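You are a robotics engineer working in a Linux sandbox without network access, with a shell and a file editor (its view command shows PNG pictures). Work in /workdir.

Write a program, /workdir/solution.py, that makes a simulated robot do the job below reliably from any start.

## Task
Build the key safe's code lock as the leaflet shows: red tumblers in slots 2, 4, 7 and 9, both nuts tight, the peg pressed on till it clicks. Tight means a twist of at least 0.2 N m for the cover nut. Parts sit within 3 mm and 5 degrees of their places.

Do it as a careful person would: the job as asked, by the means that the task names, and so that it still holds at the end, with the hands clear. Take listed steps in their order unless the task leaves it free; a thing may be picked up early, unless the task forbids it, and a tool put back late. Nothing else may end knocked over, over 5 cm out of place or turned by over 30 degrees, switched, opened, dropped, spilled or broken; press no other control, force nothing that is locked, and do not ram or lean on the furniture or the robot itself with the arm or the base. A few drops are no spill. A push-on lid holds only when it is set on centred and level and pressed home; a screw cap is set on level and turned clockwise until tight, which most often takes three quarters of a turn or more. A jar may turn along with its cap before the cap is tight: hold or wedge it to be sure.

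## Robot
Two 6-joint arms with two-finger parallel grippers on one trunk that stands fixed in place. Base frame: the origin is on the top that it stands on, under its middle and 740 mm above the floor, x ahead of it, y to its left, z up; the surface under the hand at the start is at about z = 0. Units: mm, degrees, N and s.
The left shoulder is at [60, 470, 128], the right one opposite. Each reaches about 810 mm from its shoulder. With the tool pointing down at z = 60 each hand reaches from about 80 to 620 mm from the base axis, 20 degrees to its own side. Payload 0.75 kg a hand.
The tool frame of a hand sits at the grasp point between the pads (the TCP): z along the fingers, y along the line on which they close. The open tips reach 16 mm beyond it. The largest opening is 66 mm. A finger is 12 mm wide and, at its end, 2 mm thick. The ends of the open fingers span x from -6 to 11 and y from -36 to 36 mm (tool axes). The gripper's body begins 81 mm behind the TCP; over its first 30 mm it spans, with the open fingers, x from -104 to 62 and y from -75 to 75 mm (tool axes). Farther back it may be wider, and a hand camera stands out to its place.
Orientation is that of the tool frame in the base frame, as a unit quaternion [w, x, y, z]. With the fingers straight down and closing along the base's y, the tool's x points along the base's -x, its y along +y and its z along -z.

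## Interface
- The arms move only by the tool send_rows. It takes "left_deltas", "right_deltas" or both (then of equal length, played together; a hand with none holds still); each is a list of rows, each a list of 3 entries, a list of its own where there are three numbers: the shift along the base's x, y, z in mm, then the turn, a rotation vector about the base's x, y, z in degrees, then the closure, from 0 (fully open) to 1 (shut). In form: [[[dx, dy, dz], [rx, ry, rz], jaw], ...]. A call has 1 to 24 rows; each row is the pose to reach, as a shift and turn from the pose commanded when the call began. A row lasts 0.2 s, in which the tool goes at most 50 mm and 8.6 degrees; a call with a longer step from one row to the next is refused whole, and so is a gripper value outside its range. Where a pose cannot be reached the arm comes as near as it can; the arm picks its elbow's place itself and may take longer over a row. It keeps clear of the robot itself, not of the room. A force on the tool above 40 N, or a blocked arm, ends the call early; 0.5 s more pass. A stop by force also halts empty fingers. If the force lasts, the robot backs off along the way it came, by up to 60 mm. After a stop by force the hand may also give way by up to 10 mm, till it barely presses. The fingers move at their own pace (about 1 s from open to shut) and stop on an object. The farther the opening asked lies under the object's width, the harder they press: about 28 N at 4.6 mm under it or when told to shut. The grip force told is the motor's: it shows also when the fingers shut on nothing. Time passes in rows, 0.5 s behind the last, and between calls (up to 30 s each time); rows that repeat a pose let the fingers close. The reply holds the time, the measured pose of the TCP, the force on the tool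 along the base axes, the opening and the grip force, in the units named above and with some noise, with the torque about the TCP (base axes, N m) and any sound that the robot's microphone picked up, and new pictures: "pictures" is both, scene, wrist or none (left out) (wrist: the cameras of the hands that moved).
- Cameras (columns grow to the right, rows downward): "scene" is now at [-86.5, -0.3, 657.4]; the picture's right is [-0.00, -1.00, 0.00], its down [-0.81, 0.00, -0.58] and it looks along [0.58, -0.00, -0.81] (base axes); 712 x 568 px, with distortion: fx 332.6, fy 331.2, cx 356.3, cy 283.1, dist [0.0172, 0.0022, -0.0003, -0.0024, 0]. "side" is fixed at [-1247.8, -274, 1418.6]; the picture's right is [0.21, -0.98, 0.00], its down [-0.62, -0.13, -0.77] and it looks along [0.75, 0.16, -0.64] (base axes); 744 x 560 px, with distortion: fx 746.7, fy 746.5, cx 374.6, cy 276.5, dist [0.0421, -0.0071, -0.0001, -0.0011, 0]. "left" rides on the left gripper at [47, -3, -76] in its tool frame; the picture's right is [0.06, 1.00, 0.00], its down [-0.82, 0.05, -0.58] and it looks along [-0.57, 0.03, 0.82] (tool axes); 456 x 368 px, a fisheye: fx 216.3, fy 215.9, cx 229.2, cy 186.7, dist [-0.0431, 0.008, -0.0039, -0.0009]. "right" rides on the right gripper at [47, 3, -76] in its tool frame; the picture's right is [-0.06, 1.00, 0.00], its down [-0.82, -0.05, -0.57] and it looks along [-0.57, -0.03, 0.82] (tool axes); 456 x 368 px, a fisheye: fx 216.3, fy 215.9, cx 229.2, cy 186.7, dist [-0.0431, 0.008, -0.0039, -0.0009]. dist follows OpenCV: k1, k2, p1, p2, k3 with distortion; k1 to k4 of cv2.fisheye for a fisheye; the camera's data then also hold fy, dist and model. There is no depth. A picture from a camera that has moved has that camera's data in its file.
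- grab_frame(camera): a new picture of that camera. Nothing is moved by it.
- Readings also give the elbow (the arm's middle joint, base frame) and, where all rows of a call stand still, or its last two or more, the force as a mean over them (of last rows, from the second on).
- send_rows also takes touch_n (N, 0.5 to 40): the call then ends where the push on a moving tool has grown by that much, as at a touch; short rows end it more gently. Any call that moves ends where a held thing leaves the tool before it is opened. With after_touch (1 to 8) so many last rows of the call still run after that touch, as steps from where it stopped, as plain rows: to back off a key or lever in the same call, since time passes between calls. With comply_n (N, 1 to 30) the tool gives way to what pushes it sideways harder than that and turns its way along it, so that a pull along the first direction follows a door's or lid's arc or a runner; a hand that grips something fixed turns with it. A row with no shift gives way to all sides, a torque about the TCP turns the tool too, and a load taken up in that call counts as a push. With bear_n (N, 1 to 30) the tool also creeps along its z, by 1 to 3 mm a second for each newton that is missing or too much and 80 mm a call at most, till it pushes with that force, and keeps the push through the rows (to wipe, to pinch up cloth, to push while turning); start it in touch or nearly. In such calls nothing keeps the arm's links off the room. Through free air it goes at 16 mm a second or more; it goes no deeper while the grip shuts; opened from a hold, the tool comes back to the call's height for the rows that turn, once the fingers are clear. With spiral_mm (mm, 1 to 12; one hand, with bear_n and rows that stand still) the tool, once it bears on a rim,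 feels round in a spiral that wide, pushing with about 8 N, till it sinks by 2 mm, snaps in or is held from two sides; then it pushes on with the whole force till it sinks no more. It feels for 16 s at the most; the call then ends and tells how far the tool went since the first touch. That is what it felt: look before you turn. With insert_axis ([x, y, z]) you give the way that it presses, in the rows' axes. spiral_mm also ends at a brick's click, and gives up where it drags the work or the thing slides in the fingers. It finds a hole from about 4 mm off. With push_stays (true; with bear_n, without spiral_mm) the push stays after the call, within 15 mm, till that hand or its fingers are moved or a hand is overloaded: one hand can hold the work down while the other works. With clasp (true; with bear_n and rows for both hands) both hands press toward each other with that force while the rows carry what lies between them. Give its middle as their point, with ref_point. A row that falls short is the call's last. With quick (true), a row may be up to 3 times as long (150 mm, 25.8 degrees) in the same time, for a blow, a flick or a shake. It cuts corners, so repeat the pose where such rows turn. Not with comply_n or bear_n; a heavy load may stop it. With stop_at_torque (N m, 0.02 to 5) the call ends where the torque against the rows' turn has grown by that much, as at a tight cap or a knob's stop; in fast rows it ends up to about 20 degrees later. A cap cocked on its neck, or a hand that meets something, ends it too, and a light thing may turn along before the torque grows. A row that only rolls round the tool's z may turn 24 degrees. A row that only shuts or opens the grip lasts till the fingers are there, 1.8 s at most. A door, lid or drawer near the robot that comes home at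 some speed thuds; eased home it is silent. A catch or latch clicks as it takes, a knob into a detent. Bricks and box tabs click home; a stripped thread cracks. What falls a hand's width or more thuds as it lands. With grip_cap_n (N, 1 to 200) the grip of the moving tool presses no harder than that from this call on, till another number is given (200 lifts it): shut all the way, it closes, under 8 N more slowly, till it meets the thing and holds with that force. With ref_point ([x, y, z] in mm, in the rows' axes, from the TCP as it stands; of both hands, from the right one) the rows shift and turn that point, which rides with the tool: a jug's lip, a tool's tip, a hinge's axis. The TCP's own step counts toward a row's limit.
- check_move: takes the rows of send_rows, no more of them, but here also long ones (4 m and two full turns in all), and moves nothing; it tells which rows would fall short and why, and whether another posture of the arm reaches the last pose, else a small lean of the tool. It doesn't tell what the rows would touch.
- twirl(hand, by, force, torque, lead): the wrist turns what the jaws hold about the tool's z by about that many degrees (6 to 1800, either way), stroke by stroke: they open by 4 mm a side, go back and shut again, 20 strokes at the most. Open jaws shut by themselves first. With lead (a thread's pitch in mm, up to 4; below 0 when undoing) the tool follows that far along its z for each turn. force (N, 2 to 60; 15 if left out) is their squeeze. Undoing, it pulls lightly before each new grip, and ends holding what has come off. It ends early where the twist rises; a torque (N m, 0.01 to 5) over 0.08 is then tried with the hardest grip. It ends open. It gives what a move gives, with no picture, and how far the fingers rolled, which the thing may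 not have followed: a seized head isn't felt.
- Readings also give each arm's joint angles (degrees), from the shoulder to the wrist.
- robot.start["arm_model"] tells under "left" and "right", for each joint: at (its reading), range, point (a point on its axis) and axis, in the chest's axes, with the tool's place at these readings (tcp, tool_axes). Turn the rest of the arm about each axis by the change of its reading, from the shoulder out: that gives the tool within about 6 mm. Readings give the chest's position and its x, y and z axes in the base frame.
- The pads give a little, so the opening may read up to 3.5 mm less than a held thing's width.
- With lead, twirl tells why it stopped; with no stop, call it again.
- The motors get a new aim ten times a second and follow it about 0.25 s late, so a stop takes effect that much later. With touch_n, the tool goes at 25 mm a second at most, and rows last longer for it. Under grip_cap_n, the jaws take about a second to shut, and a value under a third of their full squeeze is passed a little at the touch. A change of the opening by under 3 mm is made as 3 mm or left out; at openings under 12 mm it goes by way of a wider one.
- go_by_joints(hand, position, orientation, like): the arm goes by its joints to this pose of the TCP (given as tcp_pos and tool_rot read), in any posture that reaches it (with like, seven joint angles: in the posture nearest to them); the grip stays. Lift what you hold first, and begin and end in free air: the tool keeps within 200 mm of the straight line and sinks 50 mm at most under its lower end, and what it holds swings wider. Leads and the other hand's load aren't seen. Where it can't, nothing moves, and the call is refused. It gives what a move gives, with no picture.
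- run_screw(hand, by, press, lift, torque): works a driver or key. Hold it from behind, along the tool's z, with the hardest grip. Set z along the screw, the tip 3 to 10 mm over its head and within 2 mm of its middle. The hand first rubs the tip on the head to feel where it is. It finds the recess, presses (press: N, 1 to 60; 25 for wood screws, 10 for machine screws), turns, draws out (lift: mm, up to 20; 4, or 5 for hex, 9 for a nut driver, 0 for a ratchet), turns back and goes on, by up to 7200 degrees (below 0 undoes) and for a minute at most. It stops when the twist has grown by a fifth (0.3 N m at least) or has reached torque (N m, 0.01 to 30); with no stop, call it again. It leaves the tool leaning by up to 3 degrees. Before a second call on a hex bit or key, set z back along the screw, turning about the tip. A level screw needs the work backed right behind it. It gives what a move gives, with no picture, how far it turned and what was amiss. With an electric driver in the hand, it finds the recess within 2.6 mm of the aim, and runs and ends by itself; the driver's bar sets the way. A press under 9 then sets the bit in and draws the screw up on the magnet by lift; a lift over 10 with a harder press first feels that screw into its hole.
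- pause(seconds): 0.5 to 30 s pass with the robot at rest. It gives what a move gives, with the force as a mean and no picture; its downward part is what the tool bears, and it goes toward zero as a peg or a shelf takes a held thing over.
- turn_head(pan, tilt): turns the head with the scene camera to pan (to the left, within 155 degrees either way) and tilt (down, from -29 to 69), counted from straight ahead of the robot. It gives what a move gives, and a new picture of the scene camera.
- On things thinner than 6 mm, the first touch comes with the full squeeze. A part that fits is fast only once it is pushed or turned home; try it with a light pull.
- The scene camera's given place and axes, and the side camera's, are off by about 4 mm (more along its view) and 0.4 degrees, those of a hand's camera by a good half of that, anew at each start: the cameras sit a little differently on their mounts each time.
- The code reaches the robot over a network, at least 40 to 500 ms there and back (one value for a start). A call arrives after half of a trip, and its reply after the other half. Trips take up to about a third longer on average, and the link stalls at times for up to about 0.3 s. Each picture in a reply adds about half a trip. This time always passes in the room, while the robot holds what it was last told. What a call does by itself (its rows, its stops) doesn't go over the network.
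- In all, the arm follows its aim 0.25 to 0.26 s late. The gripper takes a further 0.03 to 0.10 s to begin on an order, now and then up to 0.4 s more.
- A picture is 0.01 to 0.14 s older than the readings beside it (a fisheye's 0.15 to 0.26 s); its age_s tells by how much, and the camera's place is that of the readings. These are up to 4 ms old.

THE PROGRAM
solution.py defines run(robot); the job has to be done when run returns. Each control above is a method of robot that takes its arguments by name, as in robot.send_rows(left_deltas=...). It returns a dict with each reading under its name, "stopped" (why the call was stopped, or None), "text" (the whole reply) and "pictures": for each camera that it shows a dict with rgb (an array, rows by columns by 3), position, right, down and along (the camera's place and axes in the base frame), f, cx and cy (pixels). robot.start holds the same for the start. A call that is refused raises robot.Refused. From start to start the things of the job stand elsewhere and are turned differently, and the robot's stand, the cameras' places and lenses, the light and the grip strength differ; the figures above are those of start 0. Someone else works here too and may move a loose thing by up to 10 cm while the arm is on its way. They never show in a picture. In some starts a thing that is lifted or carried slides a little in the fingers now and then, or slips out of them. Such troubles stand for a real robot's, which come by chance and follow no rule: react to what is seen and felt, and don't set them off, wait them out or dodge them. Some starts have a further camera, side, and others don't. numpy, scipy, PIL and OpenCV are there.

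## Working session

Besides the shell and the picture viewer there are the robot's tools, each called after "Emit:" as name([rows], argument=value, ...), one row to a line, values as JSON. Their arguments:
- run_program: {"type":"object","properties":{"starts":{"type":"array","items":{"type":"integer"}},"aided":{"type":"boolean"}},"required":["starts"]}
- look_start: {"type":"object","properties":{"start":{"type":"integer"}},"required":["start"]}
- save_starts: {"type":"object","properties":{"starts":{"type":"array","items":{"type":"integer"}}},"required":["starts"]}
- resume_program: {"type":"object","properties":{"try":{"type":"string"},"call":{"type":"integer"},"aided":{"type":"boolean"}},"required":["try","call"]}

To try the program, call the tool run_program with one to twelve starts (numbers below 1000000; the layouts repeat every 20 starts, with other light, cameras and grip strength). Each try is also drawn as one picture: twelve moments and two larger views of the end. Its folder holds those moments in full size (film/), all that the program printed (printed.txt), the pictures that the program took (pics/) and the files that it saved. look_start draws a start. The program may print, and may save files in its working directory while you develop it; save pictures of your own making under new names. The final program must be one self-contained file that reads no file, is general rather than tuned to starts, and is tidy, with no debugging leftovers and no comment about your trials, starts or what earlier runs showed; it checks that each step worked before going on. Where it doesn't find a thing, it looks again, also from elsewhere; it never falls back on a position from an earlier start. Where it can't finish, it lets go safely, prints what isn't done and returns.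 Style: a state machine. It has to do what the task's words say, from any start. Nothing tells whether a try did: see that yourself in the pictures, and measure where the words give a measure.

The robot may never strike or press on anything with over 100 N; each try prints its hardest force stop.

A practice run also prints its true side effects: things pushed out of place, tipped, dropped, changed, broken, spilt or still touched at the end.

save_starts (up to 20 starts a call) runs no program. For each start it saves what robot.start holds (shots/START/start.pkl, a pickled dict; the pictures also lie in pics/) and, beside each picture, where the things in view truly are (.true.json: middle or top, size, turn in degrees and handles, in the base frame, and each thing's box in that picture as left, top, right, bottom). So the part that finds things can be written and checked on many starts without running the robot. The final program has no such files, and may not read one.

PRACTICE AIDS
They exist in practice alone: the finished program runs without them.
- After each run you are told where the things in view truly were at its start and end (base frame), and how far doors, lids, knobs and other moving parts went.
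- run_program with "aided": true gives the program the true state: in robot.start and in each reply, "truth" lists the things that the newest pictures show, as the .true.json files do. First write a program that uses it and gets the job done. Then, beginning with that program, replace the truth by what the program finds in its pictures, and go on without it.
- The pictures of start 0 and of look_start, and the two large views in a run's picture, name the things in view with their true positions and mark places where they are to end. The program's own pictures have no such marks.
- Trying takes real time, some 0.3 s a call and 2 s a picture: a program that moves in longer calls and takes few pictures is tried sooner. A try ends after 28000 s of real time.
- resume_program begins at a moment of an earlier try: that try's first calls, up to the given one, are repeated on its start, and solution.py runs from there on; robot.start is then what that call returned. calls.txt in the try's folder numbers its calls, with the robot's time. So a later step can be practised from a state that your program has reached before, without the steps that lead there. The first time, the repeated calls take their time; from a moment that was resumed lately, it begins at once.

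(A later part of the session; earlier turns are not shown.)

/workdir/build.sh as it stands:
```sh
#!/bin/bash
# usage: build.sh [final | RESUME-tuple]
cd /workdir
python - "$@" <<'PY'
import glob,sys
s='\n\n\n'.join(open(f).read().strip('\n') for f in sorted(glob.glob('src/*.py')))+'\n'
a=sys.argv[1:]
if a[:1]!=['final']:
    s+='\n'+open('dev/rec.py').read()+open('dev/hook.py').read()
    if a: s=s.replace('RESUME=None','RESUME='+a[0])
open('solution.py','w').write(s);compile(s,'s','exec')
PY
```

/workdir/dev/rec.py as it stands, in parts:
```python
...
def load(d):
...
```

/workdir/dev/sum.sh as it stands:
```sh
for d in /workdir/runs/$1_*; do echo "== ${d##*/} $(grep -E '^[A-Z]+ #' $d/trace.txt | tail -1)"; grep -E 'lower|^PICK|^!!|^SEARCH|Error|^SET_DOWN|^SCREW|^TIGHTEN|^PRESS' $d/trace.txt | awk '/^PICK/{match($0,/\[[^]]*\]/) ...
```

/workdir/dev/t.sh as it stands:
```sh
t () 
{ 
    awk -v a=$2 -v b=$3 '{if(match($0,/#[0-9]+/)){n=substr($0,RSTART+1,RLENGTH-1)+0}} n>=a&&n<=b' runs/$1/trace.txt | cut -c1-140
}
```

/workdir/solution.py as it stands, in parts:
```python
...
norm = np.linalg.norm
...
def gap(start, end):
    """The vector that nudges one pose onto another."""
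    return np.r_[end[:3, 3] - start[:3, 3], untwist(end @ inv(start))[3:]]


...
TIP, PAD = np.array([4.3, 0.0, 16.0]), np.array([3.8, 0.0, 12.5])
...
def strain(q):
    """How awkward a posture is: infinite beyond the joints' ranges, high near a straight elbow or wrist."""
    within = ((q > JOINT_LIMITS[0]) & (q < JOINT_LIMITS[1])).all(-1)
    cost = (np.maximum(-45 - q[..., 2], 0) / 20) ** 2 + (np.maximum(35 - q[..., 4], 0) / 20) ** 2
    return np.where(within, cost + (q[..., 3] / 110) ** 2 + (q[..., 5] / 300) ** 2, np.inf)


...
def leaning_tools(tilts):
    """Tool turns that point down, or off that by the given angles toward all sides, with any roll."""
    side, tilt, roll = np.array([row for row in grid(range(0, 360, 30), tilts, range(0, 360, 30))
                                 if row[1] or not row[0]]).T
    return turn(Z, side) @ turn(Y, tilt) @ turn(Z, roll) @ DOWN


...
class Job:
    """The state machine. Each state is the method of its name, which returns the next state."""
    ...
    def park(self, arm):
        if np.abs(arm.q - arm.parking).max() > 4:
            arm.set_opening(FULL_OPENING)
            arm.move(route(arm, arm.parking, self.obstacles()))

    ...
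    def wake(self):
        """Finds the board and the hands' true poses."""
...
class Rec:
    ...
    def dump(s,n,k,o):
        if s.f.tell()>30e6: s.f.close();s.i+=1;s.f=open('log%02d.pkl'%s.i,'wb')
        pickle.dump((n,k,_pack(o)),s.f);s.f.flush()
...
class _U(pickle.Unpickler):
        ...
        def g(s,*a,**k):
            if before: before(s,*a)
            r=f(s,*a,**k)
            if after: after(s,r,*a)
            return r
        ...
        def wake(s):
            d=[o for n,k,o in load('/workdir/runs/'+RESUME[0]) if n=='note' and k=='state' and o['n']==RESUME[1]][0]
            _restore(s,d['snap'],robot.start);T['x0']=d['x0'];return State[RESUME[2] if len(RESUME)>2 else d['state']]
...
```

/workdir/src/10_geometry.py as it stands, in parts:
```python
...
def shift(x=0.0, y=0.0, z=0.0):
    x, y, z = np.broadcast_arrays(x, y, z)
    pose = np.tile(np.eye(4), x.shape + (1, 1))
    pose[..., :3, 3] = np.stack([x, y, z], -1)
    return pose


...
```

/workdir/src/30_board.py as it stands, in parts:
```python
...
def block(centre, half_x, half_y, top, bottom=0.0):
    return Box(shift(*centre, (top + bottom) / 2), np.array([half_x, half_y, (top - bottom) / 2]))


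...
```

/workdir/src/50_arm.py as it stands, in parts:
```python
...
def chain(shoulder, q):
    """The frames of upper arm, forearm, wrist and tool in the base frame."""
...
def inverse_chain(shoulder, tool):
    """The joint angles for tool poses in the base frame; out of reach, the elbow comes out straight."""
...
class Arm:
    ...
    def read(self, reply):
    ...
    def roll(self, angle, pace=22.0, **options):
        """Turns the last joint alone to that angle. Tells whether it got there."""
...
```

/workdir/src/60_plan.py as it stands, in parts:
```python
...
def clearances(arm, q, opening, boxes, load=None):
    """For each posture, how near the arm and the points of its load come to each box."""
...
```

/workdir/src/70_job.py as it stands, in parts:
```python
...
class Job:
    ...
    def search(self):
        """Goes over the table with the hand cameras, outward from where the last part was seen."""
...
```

```bash
cd /workdir; bash dev/sum.sh 035
```

```text
== 035_start47 FINISH #545 t965 [] 
 slider#12:++ springl#46:-++ t2l#69:++ t4l#89:++ t7l#109:++ t9l#128:-++ t1l#154:++ t3l#175:-++ t5l#199:++ t6l#218:-++ t8l#240:---++ t0l#271:++ coverr#292:++ left nutr#315:++ SCREW#331 TIGHTEN#382 right nutr#398:-++ SCREW#419 TIGHTEN#470 pegr#502:----++ PRESS#532 {the lock is built}

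== 035_start48 FINISH #731 t1324 [] 
 slidel#12: {seat: stopped in row 3 (left hand): the held thing left the tool; the } slidel#24:+- springr#45:++ t2l#65:++ t4l#85:++ t7l#106:-++ t9l#129:v- t9l#144:--++ t1l#173:++ t3r#193:-++ t5l#217:++ t6l#237:++ t8l#256:--++ t0l#282:++ coverr#305:++ left nutr#328: {seat: stopped in row 4 (right hand): the held thing left the tool; the} left nutr#340: {seat: stopped in row 8 (right hand): the held thing left the tool; the} left nutr#352:-++ SCREW#369 TIGHTEN#421 SEARCH#489 {search: no free way for the arm} SEARCH#499 right nutl#526:v- right nutl#537:-+----------- {seat: the right nut does not go in}v- right nutr#589:-++ SCREW#609 TIGHTEN#660 pegr#694:--++ PRESS#722 {the lock is built}

== 035_start49 FINISH #700 t1064 [tumbler 9] 
 slider#12:-+-++ springl#39:++ t2l#60:++ t4l#79:++ t7l#102:++ t9l#122: {pick: the fingers do not get round the red tumbler} t9l#151: {pick: the fingers do not get round the red tumbler} t9l#180: {pick: the fingers do not get round the red tumbler} t9l#209: {pick: the fingers do not get round the red tumbler} t9l#238: {pick: the fingers do not get round the red tumbler} t9l#267: {pick: the fingers do not get round the red tumbler} t9l#296: {pick: the fingers do not get round the red tumbler} t9l#325: {pick: the fingers do not get round the red tumbler} t9l#354: {pick: the fingers do not get round the red tumbler} t9l#383: {pick: the fingers do not get round the red tumbler} t9l#412: {pick: the fingers do not get round the red tumbler} t9l#441: {pick: the fingers do not get round the red tumbler} t9l#470: {pick: the fingers do not get round the red tumbler} t9l#499: {pick: the fingers do n

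== 035_start50 FINISH #611 t1125 [] 
 slidel#12:+- springr#41:------ {seat: the spring does not go in}v- springr#73:+ t2l#93:-++ t4l#116:++ t7l#137:-++ t9l#162:v- t9l#176:-++ t1l#202:--++ t3r#228:++ t5l#252:++ t6l#273:-++ t8l#295:---------++ t0l#343:++ coverr#366:++ left nutr#394:++ SCREW#410 TIGHTEN#462 right nutr#493:++ SCREW#510 TIGHTEN#562 pegr#583:-+ PRESS#601 {the lock is built}

== 035_start51 FINISH #551 t1017 [] 
 slidel#12:++ springl#31:++ t2l#50:++ t4l#71:++ t7l#93:++ t9l#114:++ t1l#134:++ t3r#153:++ t5l#173:++ t6l#193:-++ t8l#217:++ t0l#237:++ coverr#256:++ left nutr#280:++ SCREW#297 TIGHTEN#349 right nutr#413:-++ SCREW#431 TIGHTEN#482 pegr#518:++ PRESS#542 {the lock is built}

== 035_start52 FINISH #614 t1056 [] 
 slider#12:++ springl#31:----+ t2r#59:++ t4l#79:++ t7l#100:---++ t9l#129:++ t1l#148:--++ t3r#173:-++ t5r#197:++ t6l#217:++ t8l#237:++ t0l#257:v- t0r#270:++----------- {seat: the tumbler 0 does not go in}v- t0r#317:---++ coverr#346:++ left nutr#370:+ SCREW#385 TIGHTEN#437 right nutr#485:++ SCREW#502 TIGHTEN#554 pegr#586:++ PRESS#605 {the lock is built}

== 035_start53 FINISH #511 t1061 [] 
 slider#12:++ springr#36:+ t2l#62:++ t4l#82:++ t7l#102:--++ t9l#130:---++ t1l#158:++ t3l#178:++ t5l#198:-++ t6l#223:++ t8l#242:++ t0l#262:++ coverr#286:++ left nutr#309:+ SCREW#323 TIGHTEN#375 right nutr#392:++ SCREW#410 TIGHTEN#462 pegr#481:++ PRESS#497 {the lock is built}
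```

```bash
cd /workdir; . dev/t.sh; t 035_start49 118 165 | cut -c1-130; cat dev/calls.py; cat dev/lib.py; python dev/calls.py 035/49 122 146
```

```text
  check #118 d[-0.2 -0.1 -0.4 -0.9 -0.7 -0.8] s0.92 
SURVEY #118 t230 [tumbler 9] 
CHOOSE #120 t234 [tumbler 9] 
INSPECT #120 t234 [tumbler 9] red tumbler [-52.1 365.4 14]
  found #122 red tumbler [-48 372 4.1] t90 s0.92 
PLAN #122 t240 [tumbler 9] 
PICK #122 t240 [tumbler 9] left w14 o28 c5.8 tilt 50/40 seat pad[0 3.5 -7]
  follow_part #123 d[0.6 0.1 0 -0.3 0.1 0.3] s0.96 
  follow_part #125 d[0.1 0 0 -0.5 0.1 -0.4] s0.94 
  follow_part #129 d[-0.3 0 0 -0.2 0.1 -0.1] s0.97 
  follow_part #133 d[0 -0.1 0 -0.1 0.1 0] s0.98 
  follow_part #137 d[0 -0.1 0 -0.1 0.1 0.2] s0.98 
  follow_part #141 d[0 -0.2 -0.1 0 0.1 -0.2] s0.98 
  follow_part #145 d[0 -0.1 -0.1 0 0 0] s0.98 
!! pick: the fingers do not get round the red tumbler
RECOVER #145 t267 [tumbler 9] 
SURVEY #148 t274 [tumbler 9] 
CHOOSE #149 t274 [tumbler 9] 
INSPECT #149 t274 [tumbler 9] red tumbler [-49.6 367.6 7]
  found #151 red tumbler [-47.8 372.1 4.2] t90 s0.71 
PLAN #151 t281 [tumbler 9] 
PICK #151 t281 [tumbler 9] left w14 o28 c5.7 tilt 50/40 seat pad[0 3.5 -7]
  follow_part #152 d[0.3 -0.1 0 -0.1 0 0.2] s0.98 
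  follow_part #154 d[0.3 0 -0.1 -0.4 0.2 -0.5] s0.97 
  follow_part #158 d[-0.2 0 0 -0.3 0.2 -0.2] s0.98 
  follow_part #162 d[0 -0.1 -0.1 -0.1 0 0] s0.96 
# calls.py RUN a b : the calls with readings
exec(open('dev/show.py').read())
L=load(rundir(sys.argv[1]));a,b=map(int,sys.argv[2:4]);n=0
for name,k,o in L:
    if name=='note': continue
    n=o['n'] if isinstance(o,dict) else n+1
    if not a<=n<=b: continue
    if isinstance(o,str): print(n,name,'REFUSED',o[:150]);continue
    s=k.get('hand') or ('left' if 'left_deltas' in k else 'right' if 'right_deltas' in k else None)
    if not s: print(n,name);continue
    r=k.get(s+'_deltas');print(n,name[:4],s[0],r and (len(r),np.round(r[-1][0]+r[-1][1],1),round(r[-1][2],2)),'p',o[s+'_tcp_pos'],'F',o[s+'_contact_force'],'M',o[s+'_moment'][2],'o',o[s+'_opening'],extra(o)[:220])
import sys,pickle,json,glob,re;sys.path.insert(0,'.');from mont import mont
for f in sorted(glob.glob('src/[1-8]*.py')): exec(compile(open(f).read(),f,'exec'))
exec(open('dev/rec.py').read())
NAMES={'lock slide':SLIDE,'return spring':SPRING,'plain tumbler':BLUE,'code tumbler':RED,'lock cover':COVER,'cover nut':NUT,'key peg':PEG}
TR=[]
for l in open('tmp/truth.txt'):
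    if l.startswith('=='): TR.append([])
    else: m=re.match(r'\s*(\w+ \w+)\s+(\[.*?\])',l);TR[-1].append((NAMES[m[1]],np.array(eval(m[2]))))
def X0(s): s%=20;return 205 if s in(4,10,18) else 305 if s in(7,11,15,16) else 255
def pics(L): return [(i,c,p) for i,(n,k,o) in enumerate(L) if n!='note' and isinstance(o,dict) for c,p in (o.get('pictures') or {}).items()]
122 send l (12, array([17.5, 64.6, 2.8, -22.9, 4.9, 68]), 0.0) p [234.7, 389.3, 59.6] F [7.1, -0.9, -2.2] M -0.08 o 66.0 
123 send l (23, array([-32.2, -0.8, -19, -70, -85.6, -102.1]), 0.58) p [205.8, 389.6, 83.5] F [5.7, 1.4, -0.8] M -0.06 o 28.0 left hand out of reach, approached as far as the arm can: row 21 (row 21: the arm would meet the robot's body; short by 35.0 mm and 1.0 degrees)
124 go_b l None p [205.9, 389.6, 83.5] F [0.8, 0.1, -1.3] M 0.03 o 28.0 
125 send l (10, array([-4.8, -0.2, -73.5, -1, 1.3, -0.2]), 0.58) p [203.9, 389.3, 53.0] F [1.5, 0.2, 3.4] M -0.09 o 28.0 left hand out of reach, approached as far as the arm can: row 5 (row 5: the arm would meet the robot's body; short by 10.0 mm and 0.0 degrees)
126 go_b l None p [203.9, 389.2, 53.0] F [0.5, 0.3, -1.7] M 0.03 o 28.0 
127 send l (4, array([0.2, 1.4, -37.5, -1, 0.5, -0.3]), 0.58) p [204.2, 389.6, 52.3] F [-0.2, -0.3, 3.3] M 0.01 o 28.0 left hand out of reach, approached as far as the arm can: row 1 (row 1: the arm would meet the robot's body; short by 12.0 mm and 1.0 degrees)
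128 go_b l None p [204.2, 389.6, 52.4] F [0.0, 0.3, -0.8] M 0.1 o 28.0 
129 send l (7, array([1.5, 1.6, -43.6, -1.1, 0.2, -0.5]), 0.58) p [204.1, 389.6, 52.4] F [-2.0, 0.2, 1.4] M 0.03 o 28.0 left hand out of reach, approached as far as the arm can: row 1 (row 1: the arm would meet the robot's body; short by 8.0 mm and 1.0 degrees)
130 go_b l None p [204.1, 389.6, 52.5] F [-1.0, -0.2, -1.1] M 0.05 o 28.0 
131 send l (4, array([2.1, 1.7, -36.9, -1.4, 0.4, -0.5]), 0.58) p [204.1, 389.6, 52.4] F [-0.3, -1.4, 2.9] M 0.03 o 28.0 left hand out of reach, approached as far as the arm can: row 1 (row 1: the arm would meet the robot's body; short by 13.0 mm and 1.0 degrees)
132 go_b l None p [204.1, 389.6, 52.5] F [-0.4, -0.2, -1.0] M 0.09 o 28.0 
133 send l (7, array([3.6, 2.3, -43.8, -1.3, 0.2, -0.5]), 0.58) p [204.1, 389.5, 52.5] F [-1.3, 0.1, 1.4] M 0.03 o 28.0 left hand out of reach, approached as far as the arm can: row 1 (row 1: the arm would meet the robot's body; short by 8.0 mm and 1.0 degrees)
134 go_b l None p [204.1, 389.5, 52.5] F [0.1, -0.5, -1.2] M 0.1 o 28.0 
135 send l (4, array([3.3, 2.3, -37.2, -1.4, 0.3, -0.4]), 0.58) p [204.1, 389.5, 52.5] F [-0.8, -0.5, 1.2] M 0.01 o 28.0 left hand out of reach, approached as far as the arm can: row 1 (row 1: the arm would meet the robot's body; short by 13.0 mm and 1.0 degrees)
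136 go_b l None p [204.1, 389.5, 52.5] F [-0.2, 0.2, -0.7] M 0.11 o 28.0 
137 send l (7, array([4.2, 2.7, -44.2, -1.4, 0.2, -0.5]), 0.58) p [204.1, 389.5, 52.5] F [-0.7, 0.0, 1.8] M 0.05 o 28.0 left hand out of reach, approached as far as the arm can: row 1 (row 1: the arm would meet the robot's body; short by 8.0 mm and 1.0 degrees)
138 go_b l None p [204.1, 389.5, 52.5] F [-0.4, 0.7, -0.8] M 0.1 o 28.0 
139 send l (4, array([3.3, 2.4, -37.4, -1.4, 0.4, -0.2]), 0.58) p [204.1, 389.5, 52.5] F [-1.2, -0.1, 1.8] M 0.05 o 28.0 left hand out of reach, approached as far as the arm can: row 1 (row 1: the arm would meet the robot's body; short by 13.0 mm and 1.0 degrees)
140 go_b l None p [204.1, 389.5, 52.5] F [0.0, -1.1, -1.3] M 0.08 o 28.0 
141 send l (7, array([4.3, 2.8, -44.4, -1.4, 0.2, -0.3]), 0.58) p [204.1, 389.5, 52.5] F [-1.1, 0.2, 2.5] M 0.06 o 28.0 left hand out of reach, approached as far as the arm can: row 1 (row 1: the arm would meet the robot's body; short by 8.0 mm and 1.0 degrees)
142 go_b l None p [204.1, 389.5, 52.5] F [0.1, -0.3, -1.0] M 0.07 o 28.0 
143 send l (4, array([5.1, 2.9, -37.4, -1.4, 0.2, -0.4]), 0.58) p [204.1, 389.5, 52.5] F [-2.2, 0.3, 2.5] M 0.05 o 28.0 left hand out of reach, approached as far as the arm can: row 1 (row 1: the arm would meet the robot's body; short by 9.0 mm and 1.0 degrees)
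144 go_b l None p [204.1, 389.5, 52.5] F [-1.0, -0.3, -0.8] M 0.11 o 28.0 
145 send l (7, array([4.7, 2.9, -44.5, -1.4, 0.3, -0.5]), 0.58) p [204.1, 389.5, 52.5] F [-1.5, -0.8, 1.2] M 0.01 o 28.0 left hand out of reach, approached as far as the arm can: row 1 (row 1: the arm would meet the robot's body; short by 8.0 mm and 1.0 degrees)
146 go_b l None p [204.1, 389.5, 52.5] F [0.0, 0.6, -1.2] M 0.15 o 28.0 
```

```bash
cd /workdir; cat dev/show.py; cat > dev/t_reach.py <<'E'
exec(open('dev/lib.py').read())
import collections
for d in sorted(glob.glob('runs/%s_*'%sys.argv[1])):
    seen=set()
    for name,k,o in load(d):
        if name=='note': continue
        if isinstance(o,str): print(d,name,'REF',o[:150]);continue
        if 'out of reach' in o.get('text',''):
            s='left' if 'left_deltas' in k else 'right';sh=np.array([60,470*(1 if s=='left' else -1),128.])
            r=shift(*o[s+'_tcp_pos']);r[:3,:3]=Rotation.from_quat(np.roll(o[s+'_tool_rot'],-1)).as_matrix();q=inverse_chain(sh,r)
            key=tuple((q/4).round())
            if key in seen: continue
            seen.add(key)
            class A:
                def frames(q): return chain(sh,q)
            c=clearances(A,q,o[s+'_opening'],[block(sh[:2],95,95,25),block(sh[:2],62,62,190)])
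            print(d[-2:],o['n'],s[0],q.round(),c.round(),re.search('can: (.*)',o['text'])[1][:130])
E
python dev/t_reach.py 035
```

```text
# usage: show.py RUN n n n ... [z=zoom] [c=cols] [raw]
exec(open('dev/lib.py').read())
def rundir(r): return glob.glob('runs/'+r.replace('/','_start'))[0]
def index(r):
    L=load(rundir(r));C={o['n']:(n,k,o) for n,k,o in L if n!='note' and isinstance(o,dict)}
    V={o['n']:o for n,k,o in L if n=='note' and k=='view'};F=[o for n,k,o in L if n=='note' and k=='fit'];S=[o for n,k,o in L if n=='note' and k=='state']
    return C,V,F,S
KN={k.name:k for k in KINDS}
def getview(C,V,n):
    v=View(unpack(C[n][2]['pictures'][V[n]['side']]));v.pose=V[n]['pose'];v.clear=np.unpackbits(V[n]['clear'])[:v.clear.size].reshape(v.clear.shape);v.raw=unpack(C[n][2]['pictures'][V[n]['side']])['rgb'];v.n=n;return add_cues(v)
def tile(v,fits,z,size=380,centre=None):
    im=v.raw[...,::-1];c=v.project(centre if centre is not None else fits[0][1][:3,3]) if z>1 else None
    if z>1: M=np.array([[z,0,size/2-z*c[0]],[0,z,size/2-z*c[1]]]);im=cv2.warpAffine(im,M,(size,size),flags=cv2.INTER_CUBIC)
    else: M=np.eye(3)[:2];im=im.copy()
    for (k,p),col in zip(fits,itertools.cycle([(0,255,0),(255,0,255),(0,200,255)])):
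        for x in np.vstack([outline(v,k,p)[1],bore_rim(v,k,p)[1]]): cv2.circle(im,tuple(np.round(M@np.r_[x,1]).astype(int).tolist()),1 if z>1 else 0,col,-1)
    return im
if __name__=='__main__' and sys.argv[0].endswith('show.py'):
    a=sys.argv[2:];z=float(([x[2:] for x in a if x[:2]=='z=']or[1])[0]);cols=int(([x[2:] for x in a if x[:2]=='c=']or[3])[0]);ims=[];lab=[];r=sys.argv[1];C,V,F,S=index(r)
    for x in a:
        if '/' in x: r=x;C,V,F,S=index(x)
        if not x.isdigit(): continue
        n=int(x);lab.append(f'{r} {n}')
        if n not in V: ims.append(unpack(list(C[n][2]['pictures'].values())[0])['rgb'][...,::-1].copy());continue
        fits=[(KN[f['kind']],f['pose']) for f in F if n in f['views']];ctr=None
        if not fits:
            s=([s for s in S if s['n']>=n]or S[-1:])[0]['snap'];fits=[(KN[s['parts'][i]['kind']],s['parts'][i]['pose']) for i in s['bench']['parts']]
            s=[s for s in S if s['n']<n][-1]['snap'];ctr=s['parts'][s['part']]['pose'][:3,3]
        v=getview(C,V,n);ims.append(tile(v,[] if 'raw' in a else fits,z,centre=ctr if ctr is not None else fits[0][1][:3,3]))
    mont(ims,'tmp/a.png',cols,labels=lab)
49 123 l [17 -13 59 -38 79 147] [[53 28]] row 21 (row 21: the arm would meet the robot's body; short by 35.0 mm and 1.0 degrees)
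49 125 l [17 -6 61 -39 73 153] [[33 27]] row 5 (row 5: the arm would meet the robot's body; short by 10.0 mm and 0.0 degrees)
49 560 l [18 -6 61 -39 73 153] [[34 26]] row 5 (row 5: the arm would meet the robot's body; short by 10.0 mm and 0.0 degrees)
49 616 l [18 -13 59 -38 79 147] [[52 27]] row 21 (row 21: the arm would meet the robot's body; short by 35.0 mm and 1.0 degrees)
53 263 l [-97 -3 51 17 84 -11] [[29 40]] row 5 (row 5: the arm would meet the robot's body; short by 5.0 mm and 8.0 degrees)
```

```bash
cd /workdir; . dev/t.sh; t 035_start48 10 30 | cut -c1-130; echo ...; t 035_start48 326 369 | cut -c1-120;  echo ...; t 035_start48 421 592 | grep -v roll | cut -c1-120
```

```text
CHOOSE #10 t23 [slide] 
INSPECT #10 t23 [slide] slide [103.2 208.9 23.7]
  found #12 slide [103.6 208.8 23.5] t0 s0.94 
  found #12 red tumbler [42.1 145.4 25.3] t17 s0.97 
  found #12 blue tumbler [141.4 273.4 25.9] t0 s0.92 
  found #12 blue tumbler [69.1 144.6 26] t0 s0.87 
PLAN #12 t30 [slide] 
PICK #12 t30 [slide] left w12 o26 c0.4 tilt 0/0 seat pad[0 0 6]
  follow_part #13 d[0 -0.4 0.1 -0.4 0.5 0] s0.97 
  follow_part #14 d[0.1 0.1 0.3 -0.3 0.3 0] s0.97 
  load #16 h[-0.2 0.1 -1.4 0.1 0.7 0.1] s0.98/0.98 o11.5 seat[103.2 199 15.5] 
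SEAT #16 t41 [slide] 
!! seat: stopped in row 3 (left hand): the held thing left the tool; the commanded pose is now the measured one
RECOVER #17 t43 [slide] 
SURVEY #21 t48 [slide] 
CHOOSE #22 t48 [slide] 
INSPECT #22 t48 [slide] slide [102.2 209.8 23.7]
  found #24 slide [103.1 210.1 23.5] t0 s0.93 
  found #24 red tumbler [43.9 148 26] t6 s0.95 
  found #24 blue tumbler [141.4 273.4 26] t0 s0.87 
  found #24 blue tumbler [69 144.7 26] t0 s0.90 
PLAN #24 t55 [slide] 
PICK #24 t55 [slide] left w12 o26 c0.4 tilt 0/0 seat pad[0 0 6]
  follow_part #25 d[0 -0.3 0 -0.5 0.5 0.1] s0.96 
  follow_part #26 d[0.1 -0.1 0.3 -0.2 0.2 -0.1] s0.96 
  load #28 h[-0.7 0.1 -0.3 0.1 0.2 -0.2] s0.97/0.97 o11.5 seat[102.3 201.3 17.4] 
SEAT #28 t66 [slide] 
  load #29 h[-0.8 0.1 0 0.1 -0.3 -0.1] s0.97/0.97 o11.5 seat[-0.9 -1.1 35] 
  load #30 h[-0.8 0.1 -0.1 0.1 -0.4 -0.1] s0.97/0.97 o11.5 seat[0.4 1.2 21.6] 
...
CHOOSE #326 t610 [left nut] 
INSPECT #326 t610 [left nut] nut [99.8 -216.2 18.5]
  found #328 nut [100 -216.1 18.1] t0 s0.86 
PLAN #328 t615 [left nut] 
PICK #328 t615 [left nut] right w26 o40 c0.3 tilt 10/10 seat pad[0 0 4]
  follow_part #329 d[0.1 0.2 -0.5 -0.1 0.2 -2.2] s0.92 
  follow_part #330 d[-0.1 0.5 -0.2 -0.1 0.2 -1.6] s0.92 
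  load #332 h[-1.5 -0.1 -0.7 0 0.2 0.1] s0.99/0.99 o24.8 seat[99.9 -300.2 -22.7] 
SEAT #332 t624 [left nut] 
!! seat: stopped in row 4 (right hand): the held thing left the tool; the commanded pose is now the measured one
RECOVER #333 t626 [left nut] 
SURVEY #337 t631 [left nut] 
CHOOSE #338 t631 [left nut] 
INSPECT #338 t631 [left nut] nut [52.5 -287.8 18.5]
  found #340 nut [52.7 -288.2 18.1] t0 s0.93 
PLAN #340 t637 [left nut] 
PICK #340 t637 [left nut] right w26 o40 c0.3 tilt 10/10 seat pad[0 0 4]
  follow_part #341 d[0 0.1 -0.5 -0.1 0.2 -0.2] s0.88 
  follow_part #342 d[0.4 0.1 -0.3 -0.1 0.3 -2.7] s0.97 
  load #344 h[-0.8 -0.1 -0.1 0 0.4 0] s0.99/0.99 o24.5 seat[52.2 -371.5 -21] 
SEAT #344 t645 [left nut] 
!! seat: stopped in row 8 (right hand): the held thing left the tool; the commanded pose is now the measured one
RECOVER #345 t648 [left nut] 
SURVEY #349 t654 [left nut] 
CHOOSE #350 t654 [left nut] 
INSPECT #350 t654 [left nut] nut [103.6 -175.1 25.2]
  found #352 nut [109.8 -176.4 17.9] t0 s0.85 
PLAN #352 t661 [left nut] 
PICK #352 t661 [left nut] right w26 o40 c0.3 tilt 10/10 seat pad[0 0 4]
  follow_part #353 d[0.4 -0.2 -0.6 -0.1 0.3 -0.2] s0.90 
  follow_part #354 d[-0.1 0.1 0 0 0 -0.4] s0.93 
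  load #356 h[0 -0.1 -0.2 0 0.1 -0.1] s0.99/0.99 o24.2 seat[109.5 -260.4 -24.1] 
SEAT #356 t670 [left nut] 
  load #357 h[-0.1 -0.2 -0.1 0 0.3 -0.1] s0.97/0.97 o24.2 seat[-2.5 0.2 32.8] 
  load #358 h[0 -0.1 -0.1 -0.1 0.4 -0.1] s0.97/0.97 o24.2 seat[1 -1.7 15.7] 
  load #359 h[0 -0.2 -0.2 0 0.2 -0.1] s0.97/0.96 o24.2 seat[-0.7 0.7 15.1] 
  lower - [0.2 0.5 8.7] F[0.5, 1.0, 2.1]
  load #361 h[0 -0.1 -0.1 -0.1 0.3 -0.1] s0.98/0.98 o24.2 seat[-0.8 -0.3 13.5] 
  lower + [-0.4 0.3 3.9] F[6.8, 16.3, 2.0]
  lower + [-0.2 0.4 -0.9] F[5.1, 13.1, 1.1]
  load #364 h[-0.1 -0.1 -0.3 0 -0.2 0] s0.89/0.89 o24.5 seat[-0.4 0.4 -0.3] 
CHECK #366 t682 [left nut] 
  check #369 d[-0.1 0.1 -0.8 -0.3 -0.8 -0.1] s0.71 
SCREW #369 t692 [left nut] 
...
TIGHTEN #421 t802 [left nut] 
  follow_nut #423 d[0 0.1 0.3 -0.5 0.3 -0.1] s0.70 
  follow_nut #425 d[0.1 0.1 -0.2 -0.5 0.5 -0.1] s0.77 
  follow_nut #440 d[-0.1 0.1 0.4 -0.1 0.3 0.1] s0.81 
  follow_nut #455 d[0 0 -0.5 -0.5 0.4 0] s0.65 
  follow_nut #457 d[0 0.1 -0.3 -0.6 0.7 0.1] s0.71 
  follow_nut #472 d[0.1 0.2 0.1 -0.2 -0.5 0] s0.72 
SURVEY #485 t867 [right nut] 
CHOOSE #487 t871 [right nut] 
INSPECT #487 t871 [right nut] peg [90.3 -327.5 25]
  found #489 peg [93.8 -329.8 20.8] t86 s0.91 
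CHOOSE #489 t877 [right nut] 
SEARCH #489 t877 [right nut] 
  found #491 peg [93.8 -329.5 20.8] t86 s0.90 
  found #493 peg [94 -330 20.6] t86 s0.92 
!! search: no free way for the arm
RECOVER #496 t896 [right nut] 
SURVEY #498 t899 [right nut] 
CHOOSE #499 t899 [right nut] 
SEARCH #499 t899 [right nut] 
  found #524 nut [62.1 89.9 25.1] t90 s0.67 
CHOOSE #524 t975 [right nut] 
INSPECT #524 t975 [right nut] nut [62.1 89.9 25.1]
  found #526 nut [62.2 90.1 24.9] t90 s0.69 
PLAN #526 t983 [right nut] 
PICK #526 t983 [right nut] left w26 o40 c0.3 tilt 10/10 stage pad[0 0 -1.5]
  follow_part #527 d[-0.3 0 -0.1 0 -0.1 -0.9] s0.58 
  follow_part #528 d[-0.1 -0.2 0.1 -0.1 0.3 0.8] s0.73 
  load #530 h[-0.1 -0.1 -0.1 0 -2.1 -0.3] s0.72/0.72 o24.2 seat[62.2 174.1 -16.5] 
SET_DOWN #530 t992 [right nut] 
  load #531 h[-0.1 -0.1 -0.1 0 -2.6 -0.3] s0.48/0.52 o24.2 seat[126.1 143.9 -18.2] 
  load #532 h[-0.1 -0.1 -0.1 0.1 -2.4 -0.4] s0.46/0.35 o24.2 seat[125.3 142.5 -38.6] 
  lower - [0.3 -0.8 3.2] F[0.1, -1.3, 2.3]
INSPECT #535 t999 [right nut] nut [124.6 60 24.1]
  found #537 nut [128.5 65.8 25] t90 s0.82 
PLAN #537 t1003 [right nut] 
PICK #537 t1003 [right nut] left w26 o40 c3.3 tilt 30/60 seat pad[0 0 1]
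  follow_part #538 d[0.5 -0.6 -0.3 -0.2 -0.2 0.1] s0.97 
  reg #539 NONE
  follow_part #539 d[0.5 -0.6 0.1 0 0 0] s0.55 
  load #541 h[0.2 0.1 1 0.1 -0.7 0.3] s0.51/0.49 o24.2 seat[128.6 147.4 -16.2] 
SEAT #541 t1012 [right nut] 
  load #543 h[0.2 0.2 1.2 0.1 -0.5 0.2] s0.96/0.97 o24.2 seat[-1.1 -0.5 30.8] 
  load #544 h[0.2 0.1 1.2 0 -0.3 0.2] s0.97/0.98 o24.2 seat[-1.1 -0.4 18] 
  load #545 h[0.3 0.2 1.2 0.1 0.4 0.2] s0.94/0.95 o24.2 seat[0 -0.4 13.2] 
  lower - [-0.2 -1.7 6.7] F[-0.7, -6.0, 5.3]
  load #548 h[0.3 0.2 1.1 0 -0.2 0] s0.95/0.96 o24.2 seat[-0.1 1.6 8.7] 
  lower + [-0.5 0.2 5.9] F[-0.2, -4.9, 4.0]
  lower - [-0.4 0.2 6] F[-2.3, 13.1, 5.2]
  load #553 h[0.3 0.1 1.1 0.1 0.3 0.1] s0.98/0.96 o24.2 seat[-0.6 0.1 6.4] 
  load #554 h[0.3 0.1 1.1 0 0 0.3] s0.98/0.98 o24.2 seat[-0.6 -0.1 10.4] 
  lower - [-0.7 -0.6 6.5] F[-0.8, -0.9, 3.6]
  load #557 h[0.3 0.2 1.1 0 0.1 0.1] s0.94/0.94 o24.2 seat[0.3 0.8 8.9] 
  lower - [0.2 0.7 6.4] F[-0.8, 12.7, 2.5]
  load #560 h[0.2 0.1 1.2 0.1 0 0.2] s0.97/0.98 o24.2 seat[0.2 0.4 10.8] 
  lower - [-0.8 -0.3 8.3] F[0.7, -1.1, 2.3]
  load #562 h[0.3 0.2 1.1 0 -0.3 0.1] s0.98/0.98 o24.2 seat[1.2 0.9 9.2] 
  lower - [1.9 -0.3 8] F[0.6, 14.1, 0.8]
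  load #564 h[0.3 0.2 1.2 0 0.2 0.2] s0.96/0.97 o24.2 seat[0.2 1.2 9.9] 
  lower - [-0.2 2.1 6.3] F[-0.3, 9.7, 2.2]
  load #567 h[0.2 0.2 1.2 0 -0.3 0.1] s0.97/0.96 o24.2 seat[-0.5 0.6 10.6] 
  lower - [-1 -2.1 10.7] F[-0.4, 3.6, 3.2]
  load #569 h[0.3 0.2 1.1 0 0 0.1] s0.96/0.96 o24.2 seat[0.8 1 10.5] 
  lower - [0.4 1.1 8.2] F[-1.5, 12.3, 1.3]
  load #571 h[0.3 0.2 1.2 0.1 -0.1 0.1] s0.98/0.98 o24.2 seat[-0.6 0.8 11.2] 
  lower - [-0.8 0.9 9.5] F[0.4, -1.7, 2.1]
  load #573 h[0.3 0.2 1.2 0.1 0.3 0.3] s0.95/0.95 o24.2 seat[0.1 -1.4 13.8] 
  lower - [0.4 -1.6 9.7] F[-0.1, -0.4, 2.3]
  load #575 h[0.2 0.2 1.3 0.1 0 0.2] s0.97/0.98 o24.2 seat[0.7 2.4 10.5] 
  lower - [0.5 1.3 6.4] F[-0.5, 6.4, 0.1]
  load #578 h[0.2 0.1 1.2 0.1 -0.5 0.4] s0.94/0.93 o24.2 seat[0.5 0.7 27.9] 
!! seat: the right nut does not go in
RECOVER #578 t1051 [right nut] 
SET_DOWN #580 t1053 [right nut] 
  reg #582 NONE
  load #582 h[0.1 0 -0.4 -0.1 0 -0.2] s0.71/0.71 o24.2 seat[155.7 20.7 -12.8] 
  reg #583 NONE
  load #583 h[0.1 0 -0.3 -0.1 -0.1 -0.2] s0.53/0.53 o24.2 seat[155.4 21.3 -35.7] 
  lower - [-0.1 -2.1 5.6] F[0.1, -1.5, 2.7]
INSPECT #586 t1065 [right nut] nut [155.8 -61.2 30.1]
  found #589 nut [158.7 -53.2 25.1] t90 s0.90 
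PLAN #589 t1075 [right nut] 
PICK #589 t1075 [right nut] right w26 o40 c2.7 tilt 40/50 seat pad[0 0 1]
  follow_part #590 d[0.3 -0.2 -0.3 0 -0.1 0.5] s0.96 
  reg #591 NONE
  follow_part #591 d[0.8 -0.5 -0.1 -0.1 0.1 0.3] s0.53 
```

```bash
cd /workdir; . dev/t.sh; t 035_start52 255 300 | cut -c1-120; echo ...; t 035_start50 293 338 | cut -c1-120;  echo ...; t 035_start50 28 66 | cut -c1-120; t 035_start47 28 48 | cut -c1-120
```

```text
CHOOSE #255 t468 [tumbler 0] 
INSPECT #255 t468 [tumbler 0] blue tumbler [-23.1 382.8 4.3]
  found #257 blue tumbler [-23.4 382.7 4.2] t90 s0.94 
PLAN #257 t474 [tumbler 0] 
PICK #257 t474 [tumbler 0] left w14 o28 c6.2 tilt 30/60 stage pad[0 3.5 0]
  follow_part #258 d[0.3 -0.1 0 0 0 -0.1] s0.98 
  reg #259 NONE
  follow_part #259 d[0 -0.3 -0.2 -0.1 0 0.1] s0.96 
  reg #261 NONE
  load #261 h[-0.9 0.1 -1.7 0.1 -0.9 -0.2] s0.98/0.98 o12.9 seat[5.8 431.5 -0.5] 
SET_DOWN #261 t483 [tumbler 0] 
  load #262 h[-1.1 0.1 -1.9 0.1 -0.7 -0.3] s0.97/0.98 o12.9 seat[153.7 -9.1 14.6] 
  load #263 h[-1.1 -0.1 -1.9 -0.1 -0.7 0.4] s0.94/0.95 o12.9 seat[152.5 -8.9 -5.2] 
  lower - [0.1 -0.7 0.1] F[-10.7, 9.3, 3.8]
INSPECT #267 t494 [tumbler 0] blue tumbler [125 -60.7 26.1]
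  found #270 blue tumbler [125.4 -61.6 25.8] t0 s0.97 
PLAN #270 t505 [tumbler 0] 
PICK #270 t505 [tumbler 0] right w8 o22 c0.5 tilt 0/0 seat pad[0 0 7]
  follow_part #271 d[-0.1 0.5 0 0.1 0.4 -1.3] s0.97 
  follow_part #272 d[-0.1 0 0 0.1 0.6 0.6] s0.90 
  follow_part #274 d[0 -0.1 0 0 0 -0.2] s0.95 
  load #276 h[-1 0 0.3 -0.1 0.1 0.1] s0.99/0.99 o6.9 seat[153.3 -10.4 17.5] 
SEAT #276 t516 [tumbler 0] 
  load #277 h[-1.1 0 0.3 -0.1 0.2 0.1] s0.99/0.99 o6.9 seat[-1.1 0.9 36.1] 
  load #278 h[-1 0 0.3 0 0.2 0.1] s0.97/0.97 o6.9 seat[-0.1 -0.7 23.1] 
  load #279 h[-1.1 0 0.3 0.1 1.2 0] s0.98/0.98 o6.9 seat[-0.2 -1.2 16.6] 
  lower + [0.1 -0.2 9.3] F[1.0, 0.6, 2.6]
  lower + [0.2 0.5 1.9] F[-0.1, 0.0, 4.3]
  load #283 h[2 -0.2 -1.6 0.2 11.9 -0.3] s0.31/0.61 o6.9 seat[-3.1 0.4 4.3] 
  load #284 h[0 -0.1 -3.1 -0.1 0.2 -0.2] s0.43/0.68 o6.9 seat[-3.7 0.4 12.8] 
  lower - [-0.6 0.3 15.1] F[-5.3, -12.0, 5.0]
  load #286 h[1.3 0 -2.9 -0.1 2.7 0] s0.82/0.82 o6.9 seat[-1.7 0.3 15.2] 
  lower - [-2.4 0.8 14.1] F[-4.3, -5.8, 12.5]
  load #289 h[0.5 -0.1 -2.9 -0.2 -0.8 -0.1] s0.72/0.74 o6.9 seat[-1.3 0.7 15.3] 
  lower - [-0.4 1 15.4] F[-6.6, -10.6, 6.3]
  load #291 h[1.5 -0.1 -2.9 0 2.8 -0.3] s0.78/0.66 o6.9 seat[-1.4 0.4 15.4] 
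  lower - [-2.7 0.8 14.7] F[1.4, 6.0, 3.5]
  reg #293 NONE
  load #293 h[0.1 0.2 -3.2 -0.5 2.3 0] s0.75/0.85 o6.9 seat[4.9 -0.8 17] 
  lower - [5 -0.7 16.6] F[0.7, -3.8, 9.5]
  load #295 h[0.4 0.2 -3 -0.5 0 0.1] s0.83/0.84 o6.9 seat[2.8 -0.2 16.5] 
  lower - [2.8 -0.1 16.8] F[-4.8, -9.5, 7.6]
  load #297 h[0.6 0.1 -2.9 -0.4 -1 0.2] s0.87/0.89 o6.9 seat[1 -0.6 16.6] 
  lower - [1.2 -0.6 16.6] F[0.4, -0.1, 11.4]
  load #299 h[0.6 0.2 -2.9 -0.5 -0.8 0.2] s0.85/0.85 o6.9 seat[1.5 0.1 16.6] 
  lower - [2.5 1.4 16.4] F[0.1, 1.5, 16.0]
...
CHOOSE #293 t549 [tumbler 8] 
INSPECT #293 t549 [tumbler 8] blue tumbler [97.9 230.3 25.9]
  found #295 blue tumbler [97.9 230.1 25.8] t0 s0.95 
PLAN #295 t555 [tumbler 8] 
PICK #295 t555 [tumbler 8] left w8 o22 c0.4 tilt 0/0 seat pad[0 0 7]
  follow_part #296 d[0 0 0 0.3 0.2 -1.4] s0.98 
  follow_part #297 d[0 0.2 0 0.3 0.3 0.7] s0.98 
  follow_part #299 d[0.1 0 0 0.1 0.2 0.7] s0.96 
  load #301 h[-0.1 -0.1 -1.1 0.2 -1 -0.1] s0.99/0.99 o6.6 seat[125.6 229.5 18.7] 
SEAT #301 t564 [tumbler 8] 
  load #302 h[-0.2 0 -1.1 0 -0.3 -0.2] s0.98/0.99 o6.6 seat[-0.7 -0.1 39.1] 
  load #303 h[-0.1 -0.1 -1.1 0.1 -0.6 -0.3] s0.96/0.96 o6.6 seat[1.8 1.6 22.8] 
  load #304 h[-0.1 0.1 -1.2 -0.1 -0.6 0.1] s0.97/0.97 o6.6 seat[-0.5 -0.6 18.8] 
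  lower - [-0.5 -0.3 12.7] F[2.2, -1.4, 11.8]
  load #307 h[0.1 -0.2 -1.1 0.2 0.9 -0.1] s0.98/0.98 o6.6 seat[-1.2 0.7 14] 
  lower - [0.7 -0.5 13] F[2.3, -3.3, 11.9]
  load #310 h[-0.2 -0.2 -1.2 0.3 -0.4 -0.3] s0.96/0.97 o6.6 seat[0.6 0.1 16.1] 
  lower - [-2 -0.7 13.5] F[0.1, -1.5, 10.7]
  load #313 h[-0.2 0 -1.1 0 0.1 -0.1] s0.97/0.98 o6.6 seat[0.6 1.4 15.8] 
  lower - [1.7 1.4 13.1] F[-0.4, 3.7, 7.7]
  load #316 h[-0.2 0.1 -1.2 -0.2 0.1 0.2] s0.92/0.89 o6.6 seat[-1.5 -0.2 16.7] 
  lower - [-1.5 -0.7 12.4] F[0.3, -2.0, 12.4]
  load #319 h[0.1 -0.1 -1.2 0.1 1.7 -0.2] s0.94/0.94 o6.6 seat[-0.8 0.3 13.8] 
  lower - [1.4 -0.3 13.3] F[1.8, -0.3, 12.9]
  load #322 h[-0.3 -0.1 -1.2 0.2 0 -0.2] s0.81/0.77 o6.6 seat[0.6 1.7 13.7] 
  lower - [-2.4 0.7 13.6] F[0.5, -2.6, 14.3]
  load #325 h[-0.2 -0.2 -1.2 0.2 -0.5 -0.3] s0.97/0.98 o6.6 seat[-0.3 0.1 16.4] 
  lower - [-0.4 -1.1 12] F[-0.7, 3.0, 8.7]
  load #328 h[-0.1 0 -1.1 0 -0.3 -0.1] s0.80/0.76 o6.6 seat[1.9 1.6 15.4] 
  lower - [2.2 0 13.1] F[1.6, -4.0, 11.9]
  load #331 h[-0.1 -0.1 -1.2 0.2 0.7 -0.1] s0.94/0.93 o6.6 seat[-1.7 0.5 15.8] 
  lower + [-1.2 0.3 9.2] F[0.7, -0.8, 3.3]
  lower + [-0.9 0.6 3.2] F[0.4, -2.5, 2.7]
  load #335 h[0 0 -1.1 0 -0.3 -0.1] s0.54/0.63 o6.6 seat[-0.8 0.6 3.1] 
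CHECK #337 t601 [tumbler 8] 
...
  check #29 d[-0.1 0.2 -1.6 -0.5 1.3 -0.5] s0.78 
SURVEY #29 t59 [spring] 
CHOOSE #31 t63 [spring] 
INSPECT #31 t63 [spring] spring [-99.7 263.6 19]
  reg #32 1.8 [1.3 1 -0.3 0 -0.1 0]
  found #33 blue tumbler [-76.1 239 26] t0 s0.71 
SURVEY #33 t71 [spring] 
CHOOSE #35 t75 [spring] 
INSPECT #35 t75 [spring] spring [-108.5 321.9 19]
SURVEY #37 t83 [spring] 
CHOOSE #39 t88 [spring] 
INSPECT #39 t88 [spring] spring [78.1 13.9 19]
  found #41 spring [78 14.3 24.9] t0 s0.86 
PLAN #41 t96 [spring] 
PICK #41 t96 [spring] right w14 o28 c0.0 tilt 0/0 seat pad[0 0 0]
  follow_part #43 d[-0.5 -0.4 -0.1 -0.3 0.7 -0.1] s0.75 
  follow_part #44 d[0.1 -0.3 -0.2 -0.5 0.3 -1.7] s0.73 
  follow_part #46 d[-0.1 0 -0.2 -0.5 0.4 2.4] s0.68 
  load #48 h[-1.7 0 -2 0 0.5 0] s0.73/0.68 o12.5 seat[75.8 66.9 14.6] 
SEAT #48 t115 [spring] 
  load #49 h[-1.7 0 -2 0 0.5 0] s0.73/0.68 o12.5 seat[-1.5 -0.2 35.4] 
  load #50 h[-1.7 0 -2 0 0.5 0] s0.73/0.68 o12.5 seat[-1.2 0.8 24.7] 
  load #51 h[-1.7 0 -2 0 0.5 0] s0.73/0.68 o12.5 seat[-0.1 1.5 17.4] 
  lower - [-0.3 0.9 13.5] F[-0.4, 1.2, 9.9]
  load #53 h[-1.7 0 -2 0 0.5 0] s0.73/0.68 o12.5 seat[-0.9 1.3 16] 
  lower - [-0.8 1.4 12.5] F[0.8, 4.7, 9.5]
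  load #55 h[-1.7 0 -2 0 0.5 0] s0.73/0.68 o12.5 seat[-0.5 -0.6 13.9] 
  lower - [-0.1 0.7 12.9] F[1.7, 3.6, 4.8]
  load #57 h[-1.7 0 -2 0 0.5 0] s0.73/0.68 o12.5 seat[0.2 -1 15.3] 
  lower - [0.7 -0.6 12.6] F[2.8, 3.5, 8.0]
  load #59 h[-1.7 0 -2 0 0.5 0] s0.73/0.68 o12.5 seat[-0.9 -1.8 16] 
  lower - [-0.8 -1.2 12.8] F[0.0, 0.6, 2.5]
  load #61 h[-1.7 0 -2 0 0.5 0] s0.73/0.68 o12.5 seat[1.2 -3.3 15.1] 
  lower - [1.6 -2.8 12.9] F[0.7, 1.9, 6.3]
  load #63 h[-1.7 0 -2 0 0.5 0] s0.73/0.68 o12.5 seat[1.2 -3.1 35] 
!! seat: the spring does not go in
RECOVER #63 t132 [spring] 
SET_DOWN #65 t134 [spring] 
  load #66 h[0 0 0 0 0 0] s0.73/0.68 o12.5 seat[126 -3.9 15.6] 
  check #28 d[0 0 -1.6 0.1 0.6 0.1] s0.79 
SURVEY #28 t59 [spring] 
CHOOSE #30 t62 [spring] 
INSPECT #30 t62 [spring] spring [58.7 98 19]
  found #32 red tumbler [73.2 108.8 25.8] t0 s0.87 
SURVEY #32 t69 [spring] 
CHOOSE #34 t74 [spring] 
INSPECT #34 t74 [spring] spring [58 339.9 19]
  found #36 red tumbler [2.2 320.1 26.1] t0 s0.97 
  found #36 blue tumbler [67.9 359.8 14] t0 s0.80 
SURVEY #36 t80 [spring] 
CHOOSE #38 t83 [spring] 
INSPECT #38 t83 [spring] spring [-135.5 251.1 7]
  found #40 blue tumbler [-141 249.3 14] t0 s0.92 
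  found #40 spring [-98.9 234.7 25.1] t0 s0.27 
  found #42 blue tumbler [-141 249.3 14] t0 s0.91 
SURVEY #42 t98 [spring] 
CHOOSE #44 t102 [spring] 
INSPECT #44 t102 [spring] spring [175.5 127.9 19]
  found #46 spring [169.4 126.4 24.4] t0 s0.73 
PLAN #46 t109 [spring] 
PICK #46 t109 [spring] left w14 o28 c0.1 tilt 10/10 seat pad[0 0 0]
  follow_part #47 d[0.2 0 -0.2 -0.9 -0.2 -4] s0.76 
  reg #48 NONE
  follow_part #48 d[0.2 0.1 0.1 0.2 -0.3 0.2] s0.63 
```

```bash
cd /workdir; cat > dev/e_probe.py <<'E'
def run(robot):
    import pickle
    job=Job(robot);job.wake();out=[];rng=np.random.default_rng(0)
    for a in job.arms: job.park(a)
    a=job.arms[0];sh=a.shoulder
    class A:
        def frames(q): return chain(sh,q)
    T=leaning_tools((0,15,30,45,60))
    while len(out)<500:
        p=rng.uniform((90,200,8),(260,420,60));t=shift(*p)@T[rng.integers(len(T))]@shift(*-PAD);q=inverse_chain(sh,t)
        if not np.isfinite(strain(q)): continue
        c=clearances(A,q,66,[block(sh[:2],95,95,25),block(sh[:2],62,62,190)])[0]
        if not 0<c.min()<50 or c[1]>70: continue
        qh=inverse_chain(sh,shift(*(p-sh)[:2]/norm((p-sh)[:2])*80,60)@t)
        P=chain(sh,np.vstack([np.linspace(a.command,qh,14),np.linspace(qh,q,5)[1:]]))
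        rows=[[g[:3].tolist(),g[3:].tolist(),0.0] for g in (gap(P[0],x) for x in P[1:])]
        try: r=robot.check_move(left_deltas=rows)['text']
        except robot.Refused as e: r='REF'+str(e)
        out.append((q,c,r))
    pickle.dump(out,open('probe.pkl','wb'));print(out[0][2][:300])
E
./build.sh final; cat dev/e_probe.py >> solution.py
```

```text
(no output)
```

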